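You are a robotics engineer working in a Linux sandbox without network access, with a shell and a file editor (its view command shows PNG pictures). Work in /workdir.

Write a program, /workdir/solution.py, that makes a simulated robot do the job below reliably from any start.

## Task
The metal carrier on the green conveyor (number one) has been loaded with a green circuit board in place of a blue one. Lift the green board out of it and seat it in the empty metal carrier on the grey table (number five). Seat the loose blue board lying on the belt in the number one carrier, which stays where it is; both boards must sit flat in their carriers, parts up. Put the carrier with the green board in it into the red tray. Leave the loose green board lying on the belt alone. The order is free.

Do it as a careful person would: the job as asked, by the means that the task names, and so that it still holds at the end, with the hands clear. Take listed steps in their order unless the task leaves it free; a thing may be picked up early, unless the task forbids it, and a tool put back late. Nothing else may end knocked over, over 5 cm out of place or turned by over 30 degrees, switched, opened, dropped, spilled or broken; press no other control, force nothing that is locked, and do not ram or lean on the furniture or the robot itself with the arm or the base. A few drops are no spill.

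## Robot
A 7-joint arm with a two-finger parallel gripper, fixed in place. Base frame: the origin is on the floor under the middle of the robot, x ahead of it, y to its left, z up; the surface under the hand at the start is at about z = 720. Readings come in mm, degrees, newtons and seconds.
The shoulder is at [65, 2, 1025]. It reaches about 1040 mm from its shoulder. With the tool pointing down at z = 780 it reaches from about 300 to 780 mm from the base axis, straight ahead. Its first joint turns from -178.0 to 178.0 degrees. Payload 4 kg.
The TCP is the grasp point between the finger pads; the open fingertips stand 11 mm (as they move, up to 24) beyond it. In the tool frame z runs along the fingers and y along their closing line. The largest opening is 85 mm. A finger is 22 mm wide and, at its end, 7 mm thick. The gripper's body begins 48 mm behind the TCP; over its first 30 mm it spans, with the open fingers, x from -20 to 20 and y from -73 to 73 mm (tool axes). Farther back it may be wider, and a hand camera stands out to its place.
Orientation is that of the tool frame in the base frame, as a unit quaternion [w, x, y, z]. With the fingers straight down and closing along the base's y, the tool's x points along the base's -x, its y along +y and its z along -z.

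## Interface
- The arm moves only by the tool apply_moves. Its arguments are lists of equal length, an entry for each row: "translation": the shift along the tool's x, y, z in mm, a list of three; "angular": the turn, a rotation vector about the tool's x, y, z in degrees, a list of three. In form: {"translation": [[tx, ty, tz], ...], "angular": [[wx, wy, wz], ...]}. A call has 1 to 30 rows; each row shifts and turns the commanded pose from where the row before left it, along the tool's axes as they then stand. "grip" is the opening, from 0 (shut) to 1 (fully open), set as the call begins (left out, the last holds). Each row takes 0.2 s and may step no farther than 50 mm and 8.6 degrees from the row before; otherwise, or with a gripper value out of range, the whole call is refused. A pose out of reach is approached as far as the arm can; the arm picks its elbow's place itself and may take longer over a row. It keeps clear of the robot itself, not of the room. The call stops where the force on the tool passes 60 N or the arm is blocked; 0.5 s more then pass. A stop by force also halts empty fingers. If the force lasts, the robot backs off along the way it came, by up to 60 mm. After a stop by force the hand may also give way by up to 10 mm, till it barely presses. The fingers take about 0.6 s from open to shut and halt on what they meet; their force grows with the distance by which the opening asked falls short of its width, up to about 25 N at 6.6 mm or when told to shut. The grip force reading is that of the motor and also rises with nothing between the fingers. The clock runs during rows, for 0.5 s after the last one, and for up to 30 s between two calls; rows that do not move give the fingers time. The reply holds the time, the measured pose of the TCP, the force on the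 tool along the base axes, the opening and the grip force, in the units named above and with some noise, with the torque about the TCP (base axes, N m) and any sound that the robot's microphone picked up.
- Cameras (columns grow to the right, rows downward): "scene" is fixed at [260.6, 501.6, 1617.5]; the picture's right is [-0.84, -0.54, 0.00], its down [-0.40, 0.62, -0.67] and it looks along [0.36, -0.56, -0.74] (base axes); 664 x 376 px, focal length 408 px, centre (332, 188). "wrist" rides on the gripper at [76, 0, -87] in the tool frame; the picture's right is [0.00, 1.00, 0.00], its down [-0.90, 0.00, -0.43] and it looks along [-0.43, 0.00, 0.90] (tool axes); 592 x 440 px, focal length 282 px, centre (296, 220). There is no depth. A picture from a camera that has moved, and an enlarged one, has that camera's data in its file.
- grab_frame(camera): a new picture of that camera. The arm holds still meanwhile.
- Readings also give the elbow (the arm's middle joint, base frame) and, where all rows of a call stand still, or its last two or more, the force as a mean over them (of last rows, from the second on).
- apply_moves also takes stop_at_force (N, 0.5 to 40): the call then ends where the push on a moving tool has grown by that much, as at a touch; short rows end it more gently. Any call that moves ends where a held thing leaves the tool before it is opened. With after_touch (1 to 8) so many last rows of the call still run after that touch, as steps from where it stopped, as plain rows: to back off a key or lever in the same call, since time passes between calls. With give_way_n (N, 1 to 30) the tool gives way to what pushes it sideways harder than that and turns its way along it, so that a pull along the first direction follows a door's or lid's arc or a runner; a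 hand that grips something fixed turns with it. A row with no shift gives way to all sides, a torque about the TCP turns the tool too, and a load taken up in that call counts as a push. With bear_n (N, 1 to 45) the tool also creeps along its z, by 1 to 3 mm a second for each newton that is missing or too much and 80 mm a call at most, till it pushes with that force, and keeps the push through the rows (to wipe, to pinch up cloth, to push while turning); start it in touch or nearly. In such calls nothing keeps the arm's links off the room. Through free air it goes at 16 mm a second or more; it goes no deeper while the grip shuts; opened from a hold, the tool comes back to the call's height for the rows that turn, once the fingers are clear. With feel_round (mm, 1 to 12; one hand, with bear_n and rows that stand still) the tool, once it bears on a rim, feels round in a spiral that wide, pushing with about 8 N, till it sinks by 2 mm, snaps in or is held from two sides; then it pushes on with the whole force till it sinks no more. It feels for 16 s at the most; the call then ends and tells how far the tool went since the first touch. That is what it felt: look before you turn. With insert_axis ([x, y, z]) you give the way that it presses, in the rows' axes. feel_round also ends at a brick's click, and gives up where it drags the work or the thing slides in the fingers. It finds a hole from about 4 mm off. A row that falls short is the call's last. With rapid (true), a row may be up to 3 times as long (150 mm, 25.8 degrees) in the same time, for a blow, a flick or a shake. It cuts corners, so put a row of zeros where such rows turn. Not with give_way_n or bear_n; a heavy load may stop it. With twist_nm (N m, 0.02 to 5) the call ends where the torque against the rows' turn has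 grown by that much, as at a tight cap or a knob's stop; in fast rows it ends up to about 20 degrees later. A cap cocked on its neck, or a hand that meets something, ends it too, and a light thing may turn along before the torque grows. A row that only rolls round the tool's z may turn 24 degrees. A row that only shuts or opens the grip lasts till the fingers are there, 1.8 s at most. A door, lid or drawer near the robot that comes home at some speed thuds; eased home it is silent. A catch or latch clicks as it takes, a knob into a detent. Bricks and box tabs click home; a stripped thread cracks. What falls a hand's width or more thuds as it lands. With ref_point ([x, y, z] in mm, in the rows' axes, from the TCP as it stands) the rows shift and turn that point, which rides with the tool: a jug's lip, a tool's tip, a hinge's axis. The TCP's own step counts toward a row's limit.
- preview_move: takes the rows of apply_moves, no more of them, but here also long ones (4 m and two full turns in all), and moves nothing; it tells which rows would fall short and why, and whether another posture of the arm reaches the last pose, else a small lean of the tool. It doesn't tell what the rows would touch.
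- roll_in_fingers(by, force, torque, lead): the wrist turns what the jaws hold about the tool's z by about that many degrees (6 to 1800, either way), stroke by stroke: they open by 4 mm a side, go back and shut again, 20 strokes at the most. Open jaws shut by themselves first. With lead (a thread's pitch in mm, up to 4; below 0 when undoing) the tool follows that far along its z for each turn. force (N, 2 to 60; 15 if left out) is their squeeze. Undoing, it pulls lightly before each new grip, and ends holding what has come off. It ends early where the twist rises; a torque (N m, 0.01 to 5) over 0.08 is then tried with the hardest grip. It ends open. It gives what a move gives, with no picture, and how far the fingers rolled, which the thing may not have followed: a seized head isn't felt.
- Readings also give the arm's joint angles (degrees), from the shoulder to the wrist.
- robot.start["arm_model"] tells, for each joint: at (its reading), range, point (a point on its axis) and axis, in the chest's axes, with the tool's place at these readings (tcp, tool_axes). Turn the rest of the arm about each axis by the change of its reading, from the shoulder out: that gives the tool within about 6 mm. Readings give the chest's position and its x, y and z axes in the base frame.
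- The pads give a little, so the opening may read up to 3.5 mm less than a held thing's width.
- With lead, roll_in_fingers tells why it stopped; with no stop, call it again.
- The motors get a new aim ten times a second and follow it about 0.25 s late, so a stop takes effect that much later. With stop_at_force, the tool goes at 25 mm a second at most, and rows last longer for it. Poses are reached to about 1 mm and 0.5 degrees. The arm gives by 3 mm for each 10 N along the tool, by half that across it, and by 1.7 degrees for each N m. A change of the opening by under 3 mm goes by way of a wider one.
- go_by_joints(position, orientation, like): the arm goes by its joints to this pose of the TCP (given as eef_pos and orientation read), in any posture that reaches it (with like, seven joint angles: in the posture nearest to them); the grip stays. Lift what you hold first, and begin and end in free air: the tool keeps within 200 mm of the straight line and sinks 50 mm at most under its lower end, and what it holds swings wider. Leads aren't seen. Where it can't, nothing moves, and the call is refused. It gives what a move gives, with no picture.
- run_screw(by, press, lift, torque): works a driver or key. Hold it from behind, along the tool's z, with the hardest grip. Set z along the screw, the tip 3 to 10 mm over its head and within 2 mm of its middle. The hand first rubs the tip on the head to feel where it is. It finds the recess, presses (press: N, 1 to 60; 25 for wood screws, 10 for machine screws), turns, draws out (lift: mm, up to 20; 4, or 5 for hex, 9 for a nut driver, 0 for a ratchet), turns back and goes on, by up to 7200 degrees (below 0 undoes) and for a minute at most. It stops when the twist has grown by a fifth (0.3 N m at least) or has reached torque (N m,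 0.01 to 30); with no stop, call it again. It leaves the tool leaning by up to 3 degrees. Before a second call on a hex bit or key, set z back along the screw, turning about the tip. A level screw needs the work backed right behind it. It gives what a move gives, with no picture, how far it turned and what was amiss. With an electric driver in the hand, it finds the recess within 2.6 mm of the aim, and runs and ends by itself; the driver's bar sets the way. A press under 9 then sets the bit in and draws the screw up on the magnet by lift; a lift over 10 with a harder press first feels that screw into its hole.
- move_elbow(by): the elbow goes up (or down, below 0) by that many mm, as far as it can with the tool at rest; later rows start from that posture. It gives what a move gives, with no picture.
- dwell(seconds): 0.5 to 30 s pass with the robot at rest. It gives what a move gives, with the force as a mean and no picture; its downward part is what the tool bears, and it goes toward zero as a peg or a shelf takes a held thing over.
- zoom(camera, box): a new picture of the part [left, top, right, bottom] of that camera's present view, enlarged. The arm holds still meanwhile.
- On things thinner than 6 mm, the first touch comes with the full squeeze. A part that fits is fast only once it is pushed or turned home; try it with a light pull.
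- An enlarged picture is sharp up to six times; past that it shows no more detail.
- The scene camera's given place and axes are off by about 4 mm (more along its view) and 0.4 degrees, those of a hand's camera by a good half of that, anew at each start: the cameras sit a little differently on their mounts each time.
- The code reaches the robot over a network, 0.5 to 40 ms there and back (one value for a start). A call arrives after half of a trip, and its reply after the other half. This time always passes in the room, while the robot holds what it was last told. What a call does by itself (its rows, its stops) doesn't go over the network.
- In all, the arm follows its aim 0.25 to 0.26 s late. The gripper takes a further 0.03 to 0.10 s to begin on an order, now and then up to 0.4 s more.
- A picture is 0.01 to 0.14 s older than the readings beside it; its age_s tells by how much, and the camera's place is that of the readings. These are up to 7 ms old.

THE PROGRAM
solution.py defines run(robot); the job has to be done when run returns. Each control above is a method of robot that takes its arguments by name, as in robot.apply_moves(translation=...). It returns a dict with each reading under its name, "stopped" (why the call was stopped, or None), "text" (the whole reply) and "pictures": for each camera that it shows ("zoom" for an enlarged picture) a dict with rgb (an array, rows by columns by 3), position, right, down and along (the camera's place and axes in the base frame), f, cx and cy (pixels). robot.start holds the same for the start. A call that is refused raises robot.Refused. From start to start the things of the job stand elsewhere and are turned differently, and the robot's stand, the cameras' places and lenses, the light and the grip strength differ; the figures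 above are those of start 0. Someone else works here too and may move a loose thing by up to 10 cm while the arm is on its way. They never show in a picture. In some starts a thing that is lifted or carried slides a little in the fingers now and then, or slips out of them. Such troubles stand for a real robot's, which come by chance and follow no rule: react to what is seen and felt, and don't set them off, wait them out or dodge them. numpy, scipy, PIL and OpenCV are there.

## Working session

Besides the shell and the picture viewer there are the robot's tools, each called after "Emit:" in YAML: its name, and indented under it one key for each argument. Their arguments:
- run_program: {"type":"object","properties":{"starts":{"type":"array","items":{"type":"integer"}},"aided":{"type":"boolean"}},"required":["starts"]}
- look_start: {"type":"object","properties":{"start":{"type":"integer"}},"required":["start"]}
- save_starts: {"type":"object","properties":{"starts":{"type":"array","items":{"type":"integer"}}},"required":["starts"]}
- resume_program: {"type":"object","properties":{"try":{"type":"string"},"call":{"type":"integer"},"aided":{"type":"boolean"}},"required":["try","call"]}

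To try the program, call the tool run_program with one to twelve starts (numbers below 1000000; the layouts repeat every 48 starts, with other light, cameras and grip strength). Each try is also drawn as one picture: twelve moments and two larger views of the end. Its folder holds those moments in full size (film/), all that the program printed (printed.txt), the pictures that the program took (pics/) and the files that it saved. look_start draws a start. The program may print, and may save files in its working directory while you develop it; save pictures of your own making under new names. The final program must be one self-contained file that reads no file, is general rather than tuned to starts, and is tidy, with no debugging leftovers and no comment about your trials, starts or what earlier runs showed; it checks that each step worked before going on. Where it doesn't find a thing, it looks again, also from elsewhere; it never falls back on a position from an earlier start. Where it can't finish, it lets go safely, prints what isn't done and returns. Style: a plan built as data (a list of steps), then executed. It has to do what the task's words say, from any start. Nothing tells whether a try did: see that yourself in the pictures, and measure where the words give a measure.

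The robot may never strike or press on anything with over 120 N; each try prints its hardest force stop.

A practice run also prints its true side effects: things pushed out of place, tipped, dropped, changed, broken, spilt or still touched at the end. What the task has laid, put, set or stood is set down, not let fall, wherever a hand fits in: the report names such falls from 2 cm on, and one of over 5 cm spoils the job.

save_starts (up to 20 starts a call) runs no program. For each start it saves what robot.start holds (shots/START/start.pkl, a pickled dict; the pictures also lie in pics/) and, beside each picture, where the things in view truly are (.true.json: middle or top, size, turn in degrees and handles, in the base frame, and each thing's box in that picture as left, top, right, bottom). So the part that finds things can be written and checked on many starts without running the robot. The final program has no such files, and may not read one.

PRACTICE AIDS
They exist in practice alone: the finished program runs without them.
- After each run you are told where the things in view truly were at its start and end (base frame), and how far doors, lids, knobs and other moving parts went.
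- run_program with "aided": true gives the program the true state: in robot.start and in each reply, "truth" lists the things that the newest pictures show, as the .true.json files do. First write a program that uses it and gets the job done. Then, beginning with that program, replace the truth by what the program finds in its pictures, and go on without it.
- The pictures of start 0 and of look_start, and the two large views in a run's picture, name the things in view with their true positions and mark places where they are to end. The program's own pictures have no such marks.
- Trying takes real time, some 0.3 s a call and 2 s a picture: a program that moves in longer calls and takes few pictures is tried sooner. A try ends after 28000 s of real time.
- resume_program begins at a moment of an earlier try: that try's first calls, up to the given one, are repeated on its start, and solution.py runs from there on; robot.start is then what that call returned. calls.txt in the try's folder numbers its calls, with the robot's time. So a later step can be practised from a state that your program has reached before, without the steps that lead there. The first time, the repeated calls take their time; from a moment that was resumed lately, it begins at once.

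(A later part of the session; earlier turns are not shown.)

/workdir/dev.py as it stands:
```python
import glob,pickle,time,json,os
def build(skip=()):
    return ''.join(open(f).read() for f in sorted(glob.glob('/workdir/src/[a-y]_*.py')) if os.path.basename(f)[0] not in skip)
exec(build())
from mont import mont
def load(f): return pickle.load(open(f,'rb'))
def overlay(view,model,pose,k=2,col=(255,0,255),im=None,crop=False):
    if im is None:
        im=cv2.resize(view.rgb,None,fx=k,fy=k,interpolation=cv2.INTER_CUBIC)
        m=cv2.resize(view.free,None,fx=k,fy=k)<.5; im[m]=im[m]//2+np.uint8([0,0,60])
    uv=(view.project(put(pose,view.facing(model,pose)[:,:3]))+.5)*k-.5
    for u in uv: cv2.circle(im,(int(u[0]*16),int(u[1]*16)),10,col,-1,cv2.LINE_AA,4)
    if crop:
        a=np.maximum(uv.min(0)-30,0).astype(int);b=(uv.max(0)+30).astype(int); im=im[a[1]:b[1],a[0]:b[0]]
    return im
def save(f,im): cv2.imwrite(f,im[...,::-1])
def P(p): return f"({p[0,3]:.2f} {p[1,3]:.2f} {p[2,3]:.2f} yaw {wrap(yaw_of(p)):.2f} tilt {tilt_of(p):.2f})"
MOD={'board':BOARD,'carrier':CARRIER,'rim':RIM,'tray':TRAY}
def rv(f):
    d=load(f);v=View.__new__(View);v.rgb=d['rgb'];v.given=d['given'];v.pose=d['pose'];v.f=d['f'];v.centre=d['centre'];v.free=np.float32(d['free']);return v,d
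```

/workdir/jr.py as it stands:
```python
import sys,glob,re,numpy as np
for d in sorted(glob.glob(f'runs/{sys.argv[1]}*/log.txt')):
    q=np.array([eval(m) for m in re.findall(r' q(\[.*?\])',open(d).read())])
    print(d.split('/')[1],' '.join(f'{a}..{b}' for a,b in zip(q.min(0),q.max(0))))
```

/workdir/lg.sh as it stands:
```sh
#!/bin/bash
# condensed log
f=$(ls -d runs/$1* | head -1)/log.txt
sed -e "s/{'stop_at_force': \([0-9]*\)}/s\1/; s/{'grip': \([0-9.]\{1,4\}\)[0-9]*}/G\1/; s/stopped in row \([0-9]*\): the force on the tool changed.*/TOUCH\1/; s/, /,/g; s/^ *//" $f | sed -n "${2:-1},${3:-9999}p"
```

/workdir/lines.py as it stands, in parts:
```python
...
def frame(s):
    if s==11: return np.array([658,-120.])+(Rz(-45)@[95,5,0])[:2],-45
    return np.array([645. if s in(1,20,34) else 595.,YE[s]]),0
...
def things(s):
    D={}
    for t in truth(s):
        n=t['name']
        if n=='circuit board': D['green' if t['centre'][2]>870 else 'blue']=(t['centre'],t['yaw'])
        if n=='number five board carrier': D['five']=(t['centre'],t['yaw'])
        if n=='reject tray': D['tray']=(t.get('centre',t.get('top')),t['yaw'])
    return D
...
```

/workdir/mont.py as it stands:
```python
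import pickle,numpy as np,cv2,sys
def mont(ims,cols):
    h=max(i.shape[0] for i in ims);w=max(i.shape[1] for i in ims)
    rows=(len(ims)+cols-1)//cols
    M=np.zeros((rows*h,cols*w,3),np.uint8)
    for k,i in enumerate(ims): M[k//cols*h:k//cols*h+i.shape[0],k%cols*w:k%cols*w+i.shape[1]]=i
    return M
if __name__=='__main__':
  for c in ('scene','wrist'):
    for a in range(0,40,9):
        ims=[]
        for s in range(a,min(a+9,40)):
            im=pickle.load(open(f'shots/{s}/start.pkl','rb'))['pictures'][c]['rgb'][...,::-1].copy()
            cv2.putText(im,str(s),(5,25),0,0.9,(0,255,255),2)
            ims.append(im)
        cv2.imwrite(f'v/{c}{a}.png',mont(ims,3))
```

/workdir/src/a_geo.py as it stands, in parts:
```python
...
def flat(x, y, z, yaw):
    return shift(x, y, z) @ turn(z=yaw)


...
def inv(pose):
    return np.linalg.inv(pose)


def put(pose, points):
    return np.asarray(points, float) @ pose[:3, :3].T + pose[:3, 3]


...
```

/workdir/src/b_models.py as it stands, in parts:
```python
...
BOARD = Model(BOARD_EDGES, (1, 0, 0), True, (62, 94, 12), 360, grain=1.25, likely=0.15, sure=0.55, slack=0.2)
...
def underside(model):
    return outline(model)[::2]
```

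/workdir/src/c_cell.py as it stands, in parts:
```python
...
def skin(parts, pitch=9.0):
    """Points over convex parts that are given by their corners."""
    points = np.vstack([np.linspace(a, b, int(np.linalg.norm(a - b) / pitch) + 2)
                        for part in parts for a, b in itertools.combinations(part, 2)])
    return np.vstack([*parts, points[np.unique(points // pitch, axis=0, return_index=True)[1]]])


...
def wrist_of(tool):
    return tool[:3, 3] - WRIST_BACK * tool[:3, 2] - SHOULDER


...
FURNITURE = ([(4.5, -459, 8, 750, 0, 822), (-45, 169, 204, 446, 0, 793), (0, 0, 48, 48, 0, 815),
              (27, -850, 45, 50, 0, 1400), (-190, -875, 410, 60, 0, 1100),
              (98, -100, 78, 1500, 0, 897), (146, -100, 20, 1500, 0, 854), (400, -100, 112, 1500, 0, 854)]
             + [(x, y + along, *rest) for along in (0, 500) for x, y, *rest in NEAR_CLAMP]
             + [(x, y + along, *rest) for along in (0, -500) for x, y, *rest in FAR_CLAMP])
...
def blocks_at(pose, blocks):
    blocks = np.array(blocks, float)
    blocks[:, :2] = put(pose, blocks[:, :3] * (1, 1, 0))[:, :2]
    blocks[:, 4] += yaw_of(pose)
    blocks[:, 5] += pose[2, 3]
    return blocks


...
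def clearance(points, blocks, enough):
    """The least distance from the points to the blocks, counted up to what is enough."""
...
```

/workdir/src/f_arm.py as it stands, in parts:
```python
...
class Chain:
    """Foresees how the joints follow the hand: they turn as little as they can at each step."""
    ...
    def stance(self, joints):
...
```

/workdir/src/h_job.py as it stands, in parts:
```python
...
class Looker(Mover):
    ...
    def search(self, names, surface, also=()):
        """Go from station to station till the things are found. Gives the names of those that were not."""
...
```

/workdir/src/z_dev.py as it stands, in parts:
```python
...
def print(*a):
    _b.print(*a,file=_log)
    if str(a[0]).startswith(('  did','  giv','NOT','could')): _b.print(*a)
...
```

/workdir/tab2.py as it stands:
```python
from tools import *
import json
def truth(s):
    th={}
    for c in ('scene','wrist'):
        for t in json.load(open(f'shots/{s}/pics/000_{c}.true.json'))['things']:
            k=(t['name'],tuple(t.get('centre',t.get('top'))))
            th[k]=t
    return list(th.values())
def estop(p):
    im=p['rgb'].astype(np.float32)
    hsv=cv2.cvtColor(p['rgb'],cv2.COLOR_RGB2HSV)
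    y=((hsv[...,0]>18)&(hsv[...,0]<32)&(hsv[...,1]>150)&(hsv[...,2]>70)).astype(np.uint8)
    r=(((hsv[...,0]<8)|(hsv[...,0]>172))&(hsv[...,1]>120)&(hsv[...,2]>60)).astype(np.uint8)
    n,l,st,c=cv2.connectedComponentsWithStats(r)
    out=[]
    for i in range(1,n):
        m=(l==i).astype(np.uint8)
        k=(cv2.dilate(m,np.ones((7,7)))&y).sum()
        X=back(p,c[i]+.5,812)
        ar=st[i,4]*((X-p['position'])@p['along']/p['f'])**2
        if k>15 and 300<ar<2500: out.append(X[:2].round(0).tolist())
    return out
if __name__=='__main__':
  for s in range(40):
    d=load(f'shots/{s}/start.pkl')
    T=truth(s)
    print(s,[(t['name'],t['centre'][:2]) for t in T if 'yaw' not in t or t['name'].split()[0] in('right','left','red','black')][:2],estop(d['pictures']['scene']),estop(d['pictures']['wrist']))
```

```bash
cd /workdir && grep -n "fell short" -B12 -A8 runs/019_start39/log.txt | cut -c1-230; python3 jr.py 019
```

```text
85-    PICK blue w54 m0.84 at (805.9 282.8 851.0 y-45.2 t0.0) tips 1.5 tool (812.9 289.0 875.8 y-135.2 t25.0)
86-    #64 t135 n3 {'grip': 1.0} [491.6, -126.9, 834.5] F[0.3, 1.0, 0.1] g84.9 q[-5, 29, 25, 128, -85, 24, 108]  
87-    #65 t142 n30  [784.5, 259.9, 940.0] F[0.4, 0.7, 0.7] g84.9 q[24, 56, 28, 45, -41, 65, 45]  
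88-    L21 board q0.83 (806.5 284.0 851.3 y-45.2 t0.1) from (805.9 282.8 851.0 y-45.2 t0.0) s3.2
89-    #67 t143 n3 {'grip': 0.8} [784.5, 259.9, 939.9] F[0.2, -0.2, -0.2] g68.1 q[24, 56, 28, 45, -41, 65, 45]  
90-    #68 t145 n6  [813.5, 289.1, 913.2] F[-0.3, -0.2, 0.5] g68.1 q[23, 64, 28, 31, -41, 68, 39]  
91-    #69 t147 n8 {'stop_at_force': 5} [813.5, 290.8, 889.3] F[-0.7, 0.4, -0.8] g68.1 q[23, 65, 28, 34, -41, 65, 40]  
92-    #70 t149 n5 {'stop_at_force': 5} [813.4, 290.0, 875.9] F[0.8, -0.3, 0.5] g68.1 q[24, 65, 29, 36, -43, 64, 42]  
93-    #71 t150 n3 {'grip': 0.0} [813.3, 290.1, 876.0] F[-0.1, -0.1, -0.5] g53.8 q[24, 65, 29, 36, -43, 64, 42]  
94-    #72 t152 n7  [813.5, 289.8, 880.5] F[-2.5, -1.0, -7.9] g53.8 q[24, 65, 29, 36, -43, 63, 42]  
95-    #73 t154 n16  [805.3, 278.2, 883.0] F[-0.2, -2.1, -4.2] g0.1 q[21, 69, 29, 24, -40, 75, 34] stopped in row 7: the held thing left the tool; the commande 
96-    #74 t156 n8  [809.7, 281.5, 963.8] F[0.1, 0.7, -0.2] g0.1 q[20, 65, 29, 19, -39, 79, 32]  
97:  did not work: the arm fell short
98-ease the arm
99-    #75 t158 n9  [769.1, 270.1, 1070.0] F[0.0, 0.1, 0.4] g0.1 q[20, 56, 28, 18, -37, 88, 30]  
100-    #76 t162 n0  [465.1, -0.9, 1070.4] F[-0.6, -0.6, 0.8] g0.1 q[43, 12, 54, 93, -11, 75, 12]  
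101-find what has slipped
102-    #77 t167 n20  [721.7, 240.9, 982.7] F[0.4, 0.0, -0.5] g0.1 q[38, 43, 38, 67, -34, 54, 20]  
103-    L22 board q0.10 (809.9 271.0 850.5 y-38.0 t3.5) from (796.1 271.4 851.0 y-46.5 t0.0) s2.9
104-    PRINT q0.80 (813.4 298.3 851.5 y-31.0 t0.0)
105-seat the blue board in carrier one
019_start34 0..68 12..75 -25..82 18..129 -90..8 22..100 -39..150
019_start35 -32..43 12..68 -2..65 40..128 -80..-11 20..78 -33..141
019_start37 -122..103 -41..76 -73..77 27..129 -82..98 10..110 -148..113
019_start38 -8..90 12..85 29..100 30..129 -91..-11 19..81 -62..159
019_start39 -21..43 12..69 0..65 18..129 -93..-11 21..88 -33..132
```

View /workdir/runs/019_start38/film.png

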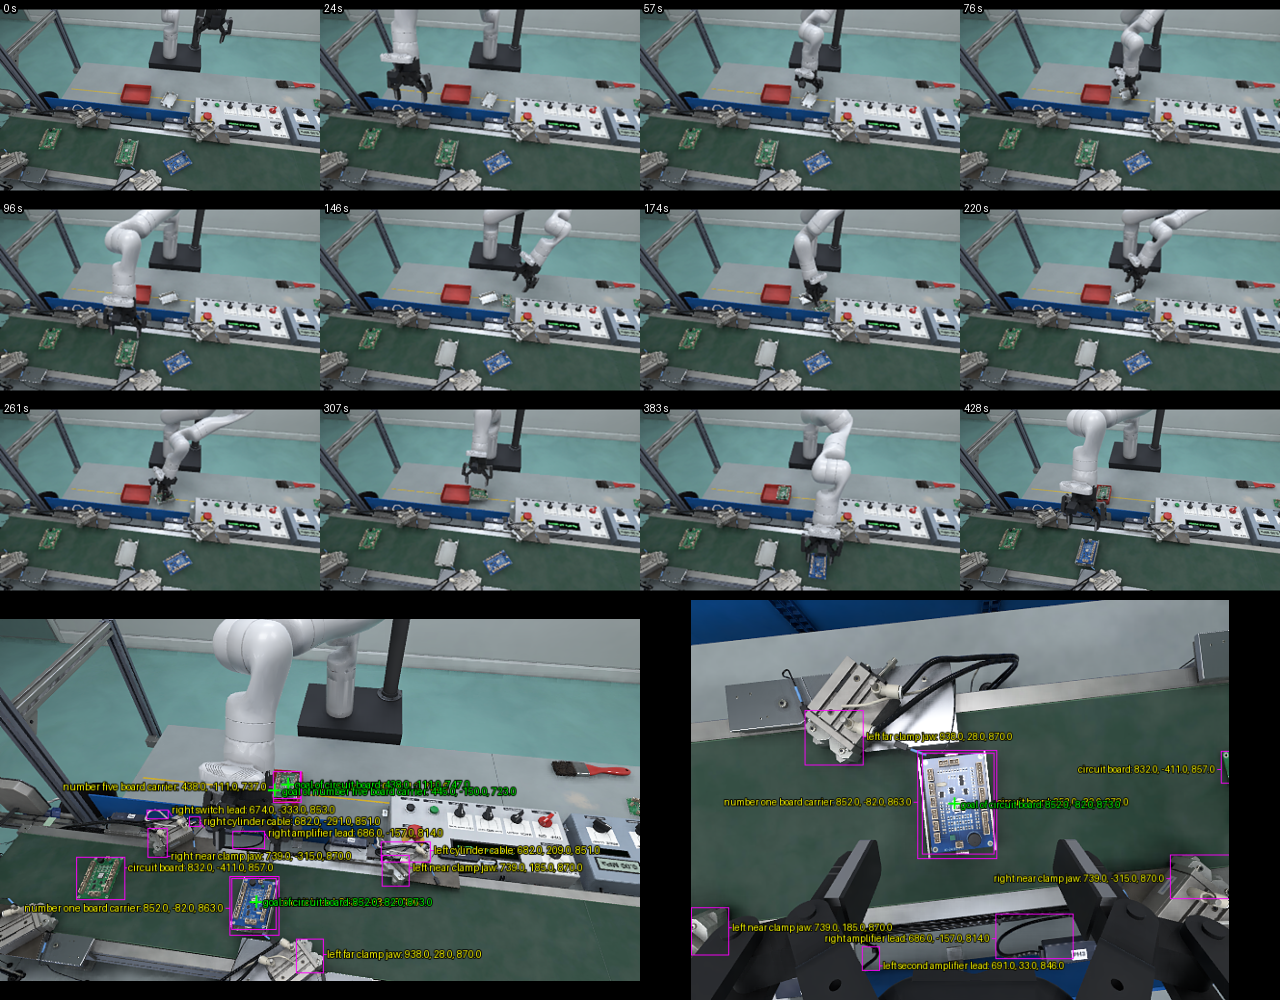

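```bash
cd /workdir && cat sh.py; python3 sh.py 019_start39 21 22; ls runs/019_start39/pics | tail -30 | head -20; sed -n 104,125p runs/019_start39/log.txt | cut -c1-200
```

```text
from dev import *
import sys
run=glob.glob(f'runs/{sys.argv[1]}*')[0];ims=[]
k=1.0 if len(sys.argv)>6 else 1.4
for n in sys.argv[2:]:
    v,d=rv(f'{run}/L{n}.pkl');im=overlay(v,MOD[d['model']],d['res'],k,col=(0,255,255) if d['model']=='tray' else (255,0,255));cv2.putText(im,f"L{n} {d['q']:.2f}",(5,20),0,.6,(255,255,0),2);ims.append(im)
save('v/a.png',mont(ims,2 if len(ims)<5 else 3))
054_zoom.json
054_zoom.png
057_zoom.json
057_zoom.png
067_zoom.json
067_zoom.png
069_zoom.json
069_zoom.png
079_zoom.json
079_zoom.png
083_zoom.json
083_zoom.png
098_zoom.json
098_zoom.png
102_zoom.json
102_zoom.png
111_zoom.json
111_zoom.png
113_zoom.json
113_zoom.png
    PRINT q0.80 (813.4 298.3 851.5 y-31.0 t0.0)
seat the blue board in carrier one
    PICK blue w54 m0.62 at (813.6 298.4 851.0 y-31.0 t0.0) tips 1.5 tool (817.7 304.3 875.8 y-121.0 t30.0)
    #79 t169 n3 {'grip': 1.0} [722.0, 240.9, 982.7] F[-1.0, -0.1, 0.6] g84.8 q[38, 43, 37, 67, -34, 54, 21]  
    #80 t172 n12  [796.0, 264.7, 935.2] F[-0.6, -0.3, -0.6] g84.8 q[16, 58, 16, 40, -40, 66, 60]  
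    L23 board q0.87 (813.6 298.6 851.2 y-31.0 t0.0) from (813.6 298.4 851.0 y-31.0 t0.0) s3.2
    #82 t174 n3 {'grip': 0.8} [795.9, 264.8, 935.3] F[-0.4, 0.4, -0.3] g67.8 q[16, 58, 16, 40, -40, 66, 60]  
    #83 t175 n6  [818.6, 304.0, 911.5] F[0.2, 0.8, 0.6] g67.8 q[18, 66, 17, 27, -40, 69, 54]  
    #84 t177 n7 {'stop_at_force': 5} [817.5, 304.6, 889.4] F[1.0, 0.6, 0.0] g67.8 q[18, 67, 16, 30, -40, 66, 56]  
    #85 t179 n5 {'stop_at_force': 5} [817.9, 304.6, 876.3] F[-0.5, 0.1, 0.8] g67.8 q[18, 67, 18, 32, -42, 64, 57]  
    #86 t180 n3 {'grip': 0.0} [817.9, 304.5, 877.1] F[0.9, 0.1, 2.1] g53.8 q[18, 67, 18, 31, -42, 65, 57]  
    #87 t182 n7  [817.7, 304.9, 888.0] F[0.1, 0.0, -0.4] g53.8 q[18, 67, 18, 30, -42, 66, 56]  
    #88 t187 n19  [815.2, 79.7, 964.5] F[0.9, 0.2, -0.5] g53.8 q[25, 50, 41, 60, -38, 51, 14]  
    L24 carrier q0.80 (852.6 -46.1 850.2 y-90.2 t0.1) from (853.0 -46.0 850.0 y-90.2 t0.0) s2.9
    #90 t189 n10  [859.8, -47.7, 923.0] F[-0.1, 0.3, -0.4] g53.8 q[8, 57, 35, 51, -41, 51, 23]  
    L25 board q0.83 (852.1 -46.8 897.2 y-90.8 t0.8) from (852.5 -46.9 896.9 y-90.4 t0.1) s3.1
    INHAND True [-0.12 -0.47  0.31] [ 0.71  0.09 -0.43]
    #92 t191 n6 {'stop_at_force': 5} [860.9, -47.2, 903.5] F[-0.3, -0.6, -0.1] g53.8 q[8, 58, 34, 51, -41, 50, 24]  
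    L26 board q0.83 (852.8 -46.2 878.1 y-90.3 t0.1) from (852.9 -46.5 877.8 y-90.3 t0.2) s3.4
    INHAND True [-0.29 -0.03  0.31] [-0.28  0.09 -0.03]
    L27 rim q0.98 (853.3 -45.7 850.0 y-90.2 t0.0) from (852.6 -46.3 850.0 y-90.2 t0.0) s2.8
    #94 t192 n1 {'stop_at_force': 5} [861.5, -46.4, 903.9] F[0.5, 0.6, 0.1] g53.8 q[8, 58, 34, 51, -41, 50, 24]  
```

View /workdir/v/a.png

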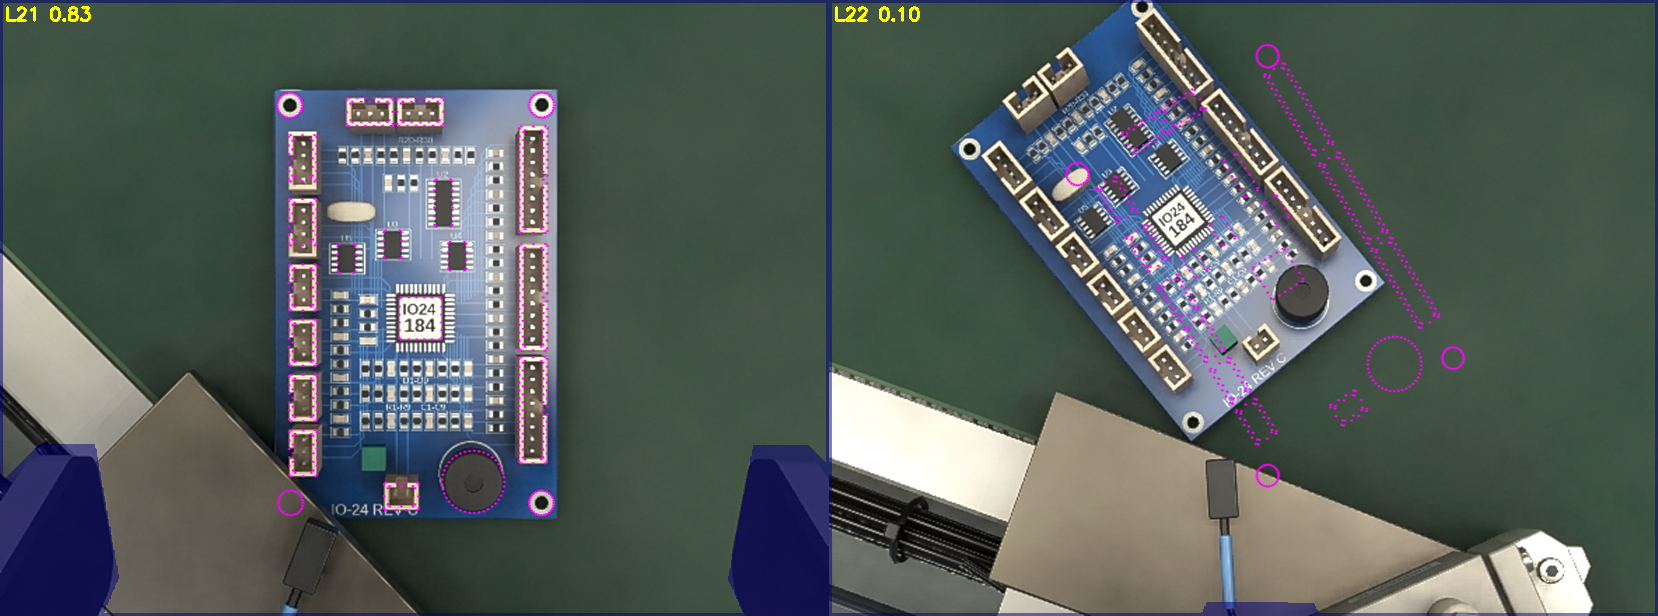

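```bash
cd /workdir && ls runs/019_start39 | grep -v "^L" ; sed -n 70,78p runs/019_start39/calls.txt | cut -c1-400; grep -rh "left the tool" runs/01[5-9]*/log.txt | sed 's/.*stopped/stopped/' | sort | uniq -c | head; grep -rh -A1 "left the tool" runs/01[5-9]*/log.txt | grep "#" | cut -c1-130 | awk '{print $1,$3,$4,$5,$6,$7,$8}' | head -60
```

```text
calls.txt
film
film.png
log.txt
pics
printed.txt
solution.py
70 148.8 s apply_moves
71 150.1 s apply_moves
72 152.0 s apply_moves
73 153.9 s apply_moves
74 156.0 s apply_moves
75 158.3 s apply_moves
76 162.4 s go_by_joints
77 167.0 s apply_moves
78 167.0 s zoom
      1 stopped in row 10: the held thing left the tool; the command 
      1 stopped in row 11: the held thing left the tool; the command 
      1 stopped in row 16: the held thing left the tool; the command 
      1 stopped in row 16: the held thing left the tool; the command heard: thud
      1 stopped in row 1: the held thing left the tool; the commande 
      3 stopped in row 30: the held thing left the tool; the command 
      3 stopped in row 30: the held thing left the tool; the command heard: thud
      6 stopped in row 7: the held thing left the tool; the commande 
      3 stopped in row 8: the held thing left the tool; the commande 
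      3 stopped in row 9: the held thing left the tool; the commande 
#30 n9 [448.1, 300.7, 795.7] F[0.2, -0.8,
#31 n8 [448.9, 301.4, 825.3] F[0.2, 0.5,
#28 n30 [522.3, -127.1, 845.4] F[-0.4, -0.4,
#29 n8 [521.8, -127.4, 875.3] F[0.2, 0.1,
#66 n20 [462.0, -83.0, 797.9] F[-0.4, -0.7,
#67 n8 [463.2, -80.8, 827.9] F[0.6, 1.4,
#81 n20 [457.0, -63.6, 796.7] F[0.3, -0.6,
#82 n8 [456.5, -61.5, 827.0] F[0.7, -0.5,
#98 n20 [455.0, -84.8, 797.2] F[-0.4, -0.5,
#99 n8 [455.0, -83.9, 827.6] F[0.2, 0.4,
#33 n30 [455.8, -154.3, 804.8] F[0.1, -0.1,
#34 n8 [455.9, -154.0, 835.0] F[0.1, -0.2,
#89 n11 [817.9, 199.8, 921.3] F[0.1, -0.6,
#90 n8 [818.3, 199.8, 952.8] F[0.1, 0.5,
#51 n9 [495.0, 334.5, 793.5] F[-0.8, 0.2,
#52 n8 [495.3, 335.8, 823.0] F[0.3, 0.2,
#152 n10 [824.9, 113.5, 969.5] F[0.1, 0.3,
#153 n8 [825.3, 113.7, 998.9] F[-0.3, 0.5,
#30 n30 [553.7, -58.2, 948.8] F[0.6, 0.9,
#31 n8 [553.8, -58.6, 978.9] F[-0.5, -0.5,
#44 n15 [492.7, 22.6, 796.6] F[0.2, 0.1,
#45 n8 [493.3, 22.9, 826.2] F[0.3, -1.0,
#60 n8 [482.1, -91.5, 793.6] F[0.1, 0.3,
#61 n8 [482.2, -91.5, 824.0] F[-0.5, -0.4,
#30 n30 [433.1, -39.1, 828.8] F[-0.2, 0.3,
#31 n8 [432.7, -40.0, 858.1] F[0.2, 0.3,
#35 n9 [483.8, -93.5, 794.4] F[0.8, -0.5,
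#36 n8 [484.4, -94.1, 824.0] F[-0.5, 0.6,
#108 n19 [486.4, 73.1, 796.0] F[0.4, 0.3,
#109 n8 [486.1, 73.4, 826.8] F[0.6, -0.3,
#174 n7 {'stop_at_force': 5} [822.5, -58.0, 903.3]
#175 n8 [822.3, -57.7, 934.2] F[-0.2, 0.0,
#33 n30 [471.6, -93.5, 802.5] F[1.4, -0.4,
#34 n8 [472.6, -92.9, 832.0] F[-0.4, 0.4,
#50 n16 [517.1, -72.2, 798.1] F[0.3, 0.7,
#51 n8 [517.7, -72.5, 828.6] F[-0.1, -0.4,
#53 n30 [457.8, 166.4, 846.5] F[-0.5, 0.4,
#54 n8 [458.6, 166.3, 876.4] F[-0.1, 0.1,
#71 n13 {'stop_at_force': 5} [525.4, 85.4, 796.3]
#72 n8 [526.0, 85.8, 826.4] F[0.1, 0.0,
#147 n12 [443.7, -144.7, 818.3] F[0.3, -1.1,
#148 n8 [443.9, -143.6, 847.4] F[0.9, -0.1,
#168 n30 [445.8, -109.8, 814.9] F[-0.6, 0.5,
#169 n8 [445.7, -110.6, 845.6] F[0.5, -0.3,
#73 n16 [805.3, 278.2, 883.0] F[-0.2, -2.1,
#74 n8 [809.7, 281.5, 963.8] F[0.1, 0.7,
```

```bash
cd /workdir && grep -rho "the held thing left the tool[^'\"]*" runs/00*/printed.txt runs/01*/printed.txt 2>/dev/null | sort | uniq -c | head -5; cat dev.py | head -40; cat t3.py
```

```text
      1 the held thing left the tool; the command heard: thud
      2 the held thing left the tool; the commanded pose is now the measured one
import glob,pickle,time,json,os
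def build(skip=()):
    return ''.join(open(f).read() for f in sorted(glob.glob('/workdir/src/[a-y]_*.py')) if os.path.basename(f)[0] not in skip)
exec(build())
from mont import mont
def load(f): return pickle.load(open(f,'rb'))
def overlay(view,model,pose,k=2,col=(255,0,255),im=None,crop=False):
    if im is None:
        im=cv2.resize(view.rgb,None,fx=k,fy=k,interpolation=cv2.INTER_CUBIC)
        m=cv2.resize(view.free,None,fx=k,fy=k)<.5; im[m]=im[m]//2+np.uint8([0,0,60])
    uv=(view.project(put(pose,view.facing(model,pose)[:,:3]))+.5)*k-.5
    for u in uv: cv2.circle(im,(int(u[0]*16),int(u[1]*16)),10,col,-1,cv2.LINE_AA,4)
    if crop:
        a=np.maximum(uv.min(0)-30,0).astype(int);b=(uv.max(0)+30).astype(int); im=im[a[1]:b[1],a[0]:b[0]]
    return im
def save(f,im): cv2.imwrite(f,im[...,::-1])
def P(p): return f"({p[0,3]:.2f} {p[1,3]:.2f} {p[2,3]:.2f} yaw {wrap(yaw_of(p)):.2f} tilt {tilt_of(p):.2f})"
MOD={'board':BOARD,'carrier':CARRIER,'rim':RIM,'tray':TRAY}
def rv(f):
    d=load(f);v=View.__new__(View);v.rgb=d['rgb'];v.given=d['given'];v.pose=d['pose'];v.f=d['f'];v.centre=d['centre'];v.free=np.float32(d['free']);return v,d
from dev import *
import lines,sys
for s in map(int,sys.argv[1:]):
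    o,a=lines.frame(s);D=lines.things(s);L=Layout(flat(*o,0,a),{})
    for n,z in (('green',873),('blue',851),('five',720),('tray',720)): L.poses[n]=flat(*D[n][0][:2],z,D[n][1])
    L.poses['one']=L.poses['green']@shift(z=-23)
    def G(c):
        if not c.grip: return '0'
        t=c.grip.tool;return f"{c.score:.2f}/w{c.grip.width}L{tilt_of(t):.0f}m{c.grip.merit:.2f}"
    t=time.time();f=L.handiness('five');out=f"{s} five {f:.2f}"
    if f<HANDY:
        c=L.choose('five',L.takes('five',BY_WALLS+BY_ONE_WALL),L.handy_spots('five'));out+=f" -> {G(c)}"
        if c.grip: out+=f" d{apart(c.target,L.poses['five']):.0f}";L.poses['five']=c.target
    c=L.choose('green',L.takes('green',BY_ROWS),L.seats('green'));out+=f" seat {G(c)}"
    L.poses['green']=c.target
    c=L.choose('five',L.takes('five',BY_WALLS),L.tray_places('five'));out+=f" tray {G(c)}"
    if c.grip: e=inv(L.poses['tray'])@c.target;out+=f" {e[0,3]:.0f},{e[1,3]:.0f},{yaw_of(e)%180:.0f}"
    f=L.handiness('blue');out+=f" | blue {f:.2f}"
    if f<HANDY:
        c=L.choose('blue',L.takes('blue',ANY_BOARD_GRIP),L.handy_spots('blue'));out+=f" -> {G(c)}"
        if c.grip: out+=f" d{apart(c.target,L.poses['blue']):.0f} t{wrap(yaw_of(c.target)-yaw_of(L.poses['blue'])):.0f}";L.poses['blue']=c.target
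    out+=f" seat {G(L.choose('blue',L.takes('blue',BY_ROWS),L.seats('blue')))} {time.time()-t:.1f}s"
    print(out,flush=True)
```

```bash
cd /workdir && cat > /tmp/fk.py <<'E'
from dev import *
st=load('shots/39/start.pkl');c=Chain(st)
for q in ([24,65,29,36,-43,64,42],[24,65,29,36,-43,63,42],[21,69,29,24,-40,75,34],[20,65,29,19,-39,79,32],[20,56,28,18,-37,88,30]):
    t=c.stance(q).tool;print(P(t),np.linalg.norm(wrist_of(t)).round(1),t[:3,2].round(2))
E
PYTHONPATH=. python3 /tmp/fk.py; cat runs/019_start39/printed.txt
```

```text
  did not work: the arm fell shortTraceback (most recent call last):
  File "/tmp/fk.py", line 1, in <module>
    from dev import *
  File "/workdir/dev.py", line 4, in <module>
    exec(build())
    ~~~~^^^^^^^^^
  File "<string>", line 5, in <module>
ModuleNotFoundError: No module named 'cv2'
```

```bash
cd /workdir && cp /tmp/fk.py fk_tmp.py && python3 fk_tmp.py
```

```text
(811.00 287.80 876.81 yaw -135.46 tilt 24.69) 701.5 [ 0.29  0.3  -0.91]
(816.13 287.76 878.50 yaw -135.75 tilt 25.43) 701.5 [ 0.31  0.3  -0.9 ]
(805.23 273.69 876.71 yaw -137.66 tilt 19.60) 720.4 [ 0.21  0.26 -0.94]
(812.77 273.61 956.37 yaw -137.36 tilt 22.90) 726.1 [ 0.28  0.27 -0.92]
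(771.71 266.07 1067.35 yaw -136.80 tilt 23.51) 727.0 [ 0.28  0.28 -0.92]
```

```bash
cd /workdir && rm fk_tmp.py; for f in runs/01[4-9]*/log.txt; do grep -A1 "{'grip': 0.0}" $f | grep " n7 " | sed "s|^|$(basename $(dirname $f)) |"; done | python3 -c "
import sys,re
R=[]
for l in sys.stdin:
    F=eval(re.search(r'F(\[.*?\])',l).group(1));R.append((F[2],l[:110].strip()))
R.sort();print(len(R));[print(r[1]) for r in R[:8]+R[-3:]]"
cat > t8.py <<'E'
from dev import *
import lines
for s in range(40):
    o,a=lines.frame(s);D=lines.things(s);cell=flat(*o,0,a)
    p=flat(*D['blue'][0][:2],851,D['blue'][1]);pts=put(p,skin([underside(BOARD)],3))
    c=clearance(pts,blocks_at(cell,FURNITURE),20)
    if c<10: print(s,round(c,1),(inv(cell)@p)[:2,3].round(),D['blue'][1])
E
python3 t8.py
```

```text
175
019_start39     #72 t152 n7  [813.5, 289.8, 880.5] F[-2.5, -1.0, -7.9] g53.8 q[24, 65, 29, 36, -43, 63, 42]
016_start24     #76 t153 n7  [470.0, -64.0, 753.6] F[0.3, -0.2, -2.3] g68.2 q[4, 42, 19, 113, -26, 29, 93]
019_start35     #55 t117 n7  [523.3, -75.2, 756.8] F[0.1, -0.1, -2.3] g68.0 q[-26, 45, -1, 112, -55, 29, 127]
019_start37     #88 t194 n7  [513.8, -183.7, 755.6] F[0.0, -0.1, -2.0] g68.1 q[-54, 64, -63, 107, 83, 61, -102
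014_start10     #26 t60 n7  [518.2, -164.4, 763.2] F[-0.9, 0.1, -1.9] g2.2 q[14, 58, 58, 99, -58, 58, -22]
014_start11     #50 t104 n7  [536.7, -183.6, 753.1] F[0.0, 0.7, -1.8] g67.8 q[12, 62, 61, 95, -61, 62, -53]
017_start26     #70 t148 n7  [500.5, -64.8, 753.7] F[0.8, -0.2, -1.7] g67.9 q[26, 55, 55, 108, -59, 52, -15]
014_start10     #68 t133 n7  [495.9, -162.0, 755.2] F[0.4, -0.1, -1.6] g68.1 q[25, 60, 62, 108, -59, 46, -25]
016_start24     #99 t194 n7  [872.4, 112.3, 885.7] F[-0.1, 0.0, 1.0] g53.7 q[19, 62, 36, 47, -43, 50, 23]
015_start5     #65 t128 n7  [461.1, -27.3, 753.6] F[0.3, 0.3, 2.0] g68.3 q[17, 42, 30, 116, -40, 32, 106]
018_start21     #147 t299 n7  [483.6, -92.0, 753.9] F[-0.7, -0.5, 2.3] g68.4 q[27, 61, 66, 111, -67, 60, -12]
0 0.0 [ 210. -226.] 140.0
1 0.0 [ 195. -119.] -64.0
2 0.0 [210. -28.] -161.0
3 3.8 [284. -24.] -126.0
9 9.8 [ 253. -262.] 32.0
11 0.0 [ 200. -191.] 40.0
14 8.0 [231. -11.] -73.0
18 0.0 [296. -97.] -93.0
22 0.0 [296. -50.] 130.0
25 0.0 [ 197. -176.] -160.0
27 0.0 [297. -51.] 56.0
29 1.0 [ 205. -159.] 155.0
31 7.9 [283. -67.] 76.0
32 3.8 [284. -28.] -127.0
33 8.0 [ 289. -116.] 90.0
34 4.0 [ 204. -218.] -162.0
36 3.9 [ 268. -140.] -152.0
37 0.0 [295. -55.] 51.0
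39 0.0 [211.  49.] -45.0
```

```bash
cd /workdir && ./lg.sh 019_start37 | grep -v "^L\|sweep\|INHAND" | sed 's/F\[[^]]*\]//' | sed -n 1,75p | cut -c1-130
```

```text
find the cell
#1 t4 n0  [238.5,-141.4,1147.3]  g85.4 q[-122,-24,-47,97,-18,100,-106]  
#3 t17 n0  [238.9,8.8,1147.2]  g85.4 q[103,-41,35,103,24,110,113]  
ease the arm
#5 t22 n0  [465.1,-63.0,1069.8]  g85.4 q[34,13,56,92,-13,76,23]  
find the parts
#6 t25 n13  [482.7,-263.1,1015.7]  g85.4 q[-2,30,51,82,-27,76,56]  
#10 t30 n16  [755.6,-313.4,1049.8]  g85.4 q[-20,54,40,29,-48,82,39]  
#14 t57 n19  [754.5,37.7,1050.0]  g85.4 q[26,42,50,61,-38,65,17]  
calibrate the hand camera
#17 t71 n15  [818.9,-192.6,956.4]  g85.4 q[-16,60,30,36,-52,74,64]  
#19 t74 n12  [816.2,-167.7,957.8]  g85.4 q[6,53,46,58,-49,53,25]  
#21 t77 n12  [830.1,-146.2,956.8]  g85.4 q[13,66,67,36,-41,71,-35]  
seat the green board in carrier five
PICK green w54 m1.00 at (852.7 -171.4 873.0 y-90.1 t0.0) tips 3.0 tool (850.9 -171.9 899.3 y179.9 t25.0)
#23 t79 n3 G1.0 [830.1,-146.1,957.1]  g85.4 q[13,66,67,36,-41,71,-35]  
#24 t82 n15  [822.6,-173.1,958.0]  g85.4 q[-2,58,44,42,-49,68,33]  
#26 t84 n3 G0.8 [822.6,-173.1,958.0]  g67.9 q[-2,58,44,42,-49,68,33]  
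#27 t85 n5  [850.8,-171.2,935.9]  g67.9 q[-5,63,43,32,-49,70,28]  
#28 t87 n7 s5 [850.5,-171.7,913.2]  g67.9 q[-4,64,42,36,-50,67,30]  
#29 t89 n5 s5 [850.6,-171.5,899.0]  g67.9 q[-4,64,42,37,-50,65,31]  
#30 t90 n3 G0.0 [850.7,-171.2,899.1]  g53.7 q[-4,64,42,37,-50,65,30]  
#31 t92 n7  [850.8,-172.1,909.0]  g53.7 q[-4,64,42,36,-49,66,30]  
#32 t95 n0 {'by': -26.86822108656588} [850.8,-171.8,908.3]  g53.7 q[0,67,61,37,-67,71,33]  
#33 t101 n30  [471.6,-93.5,802.5]  g0.5 q[48,54,72,129,-82,32,25] stopped in row 30: the held thing left the tool; the command hea
#34 t103 n8  [472.6,-92.9,832.0]  g0.5 q[51,52,77,128,-73,34,18]  
#35 t105 n3 G1.0 [472.6,-92.9,831.9]  g85.2 q[51,52,77,128,-73,34,18]  
did not work: the green board slipped out of the fingers
find what has slipped
#36 t107 n5  [471.7,-69.8,804.4]  g85.2 q[53,55,73,129,-79,33,18]  
PRINT q0.78 (488.1 -99.5 735.6 y-106.1 t18.9)
lay the green board ready
PICK green w6 m0.69 at (488.1 -99.5 735.6 y-106.1 t18.9) tips 3.4 tool (515.9 -104.3 777.5 y-106.1 t27.1)
#38 t110 n3 G1.0 [471.7,-69.8,804.5]  g85.2 q[53,55,73,129,-79,33,18]  
#39 t113 n0 {'by': 87.9105678861074} [471.9,-69.7,804.8]  g85.2 q[40,40,48,129,-48,10,-11]  
#40 t120 n30  [456.7,-115.6,818.0]  g85.2 q[-71,44,-52,126,42,14,69]  
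#41 t121 n1  [456.7,-115.6,818.0]  g85.2 q[-71,44,-52,126,42,14,69]  
#43 t122 n3 G0.23 [456.6,-115.5,818.1]  g19.7 q[-70,44,-52,126,42,14,69]  
#44 t124 n0 {'by': -64.70119806420871} [456.6,-115.7,818.1]  g19.7 q[-78,55,-68,125,71,28,42]  
#45 t126 n6  [511.7,-103.3,812.9]  g19.7 q[-70,58,-66,118,70,29,41]  
#46 t128 n7 s5 [511.0,-104.0,790.0]  g19.7 q[-68,59,-62,118,75,26,38]  
#47 t130 n5 s5 [515.4,-105.2,777.1]  g19.7 q[-67,60,-60,118,77,25,36]  
#48 t131 n3 G0.0 [515.4,-105.7,777.1]  g5.8 q[-66,60,-60,118,77,25,36]  
#49 t133 n7  [515.4,-104.9,788.0]  g5.8 q[-67,59,-62,118,75,26,38]  
#50 t138 n16  [517.1,-72.2,798.1]  g0.0 q[-53,48,-51,116,58,25,-6] stopped in row 16: the held thing left the tool; the command 
#51 t140 n8  [517.7,-72.5,828.6]  g0.0 q[-56,46,-57,115,53,30,-2]  
#52 t142 n3 G1.0 [516.9,-72.4,828.0]  g85.4 q[-56,46,-57,115,53,30,-2]  
did not work: the green board slipped out of the fingers
find what has slipped
#53 t144 n0 {'by': -55.80647941940697} [517.0,-72.0,827.8]  g85.4 q[-62,57,-72,115,70,43,-15]  
#54 t145 n5  [484.4,-60.9,804.4]  g85.4 q[-65,56,-67,126,85,30,-28]  
seat the green board in carrier five
PICK green w54 m1.00 at (493.1 -44.9 721.0 y-147.7 t0.0) tips 1.5 tool (491.7 -43.7 745.8 y122.3 t25.0)
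#56 t147 n3 G1.0 [484.5,-61.0,804.4]  g85.4 q[-65,56,-67,126,85,30,-28]  
#57 t152 n22  [475.6,-20.5,804.3]  g85.4 q[-26,55,-64,122,85,72,-145]  
#59 t154 n3 G0.8 [475.6,-20.4,804.3]  g68.1 q[-26,55,-64,122,85,72,-145]  
#60 t155 n5  [490.7,-43.2,780.8]  g68.1 q[-28,58,-60,120,90,70,-144]  
#61 t157 n7 s5 [492.0,-43.5,760.0]  g68.1 q[-28,61,-59,120,93,70,-146]  
#62 t159 n5 s5 [491.2,-42.6,745.6]  g68.1 q[-27,62,-57,121,95,70,-148]  
#63 t159 n1 s5 [491.9,-44.1,745.5]  g68.1 q[-27,62,-57,121,95,70,-148]  
#64 t161 n3 G0.0 [491.9,-44.4,746.0]  g53.6 q[-27,62,-57,121,95,70,-148]  
#65 t163 n7  [492.4,-43.9,756.4]  g53.6 q[-27,61,-58,121,94,70,-146]  
#66 t165 n7  [470.9,-92.0,800.4]  g53.6 q[-39,54,-63,126,92,67,-137]  
#68 t167 n8  [514.9,-187.6,792.1]  g53.6 q[-50,57,-60,116,94,61,-119]  
PRINT q0.80 (516.3 -188.7 761.3 y-145.2 t0.8)
#70 t169 n5 s5 [514.6,-185.9,779.0]  g53.6 q[-49,58,-59,117,97,62,-122]  
#72 t170 n1 s5 [514.7,-185.0,778.4]  g53.6 q[-49,58,-59,117,98,62,-123]  
#73 t173 n16 s3 [514.5,-184.2,773.9]  g53.6 q[-48,58,-58,117,98,61,-123] TOUCH12
#74 t174 n3 G0.66 [514.5,-184.2,774.0]  g56.2 q[-48,58,-58,117,98,62,-123]  
#75 t175 n2  [514.5,-184.0,777.0]  g57.0 q[-49,58,-58,117,98,61,-123]  
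#76 t177 n3 G0.79 [514.5,-184.0,777.1]  g67.5 q[-49,58,-58,117,98,61,-123]  
#77 t179 n10  [514.0,-184.5,812.2]  g67.5 q[-50,54,-61,116,92,61,-118]  
#78 t181 n5  [497.8,-162.4,826.7]  g67.5 q[-49,51,-64,120,89,63,-121]  
put carrier five into the red tray
PICK five w68 m0.92 at (515.9 -186.0 720.0 y-144.9 t0.0) tips 6.0 tool (513.8 -183.1 745.0 y125.1 t12.0)
```

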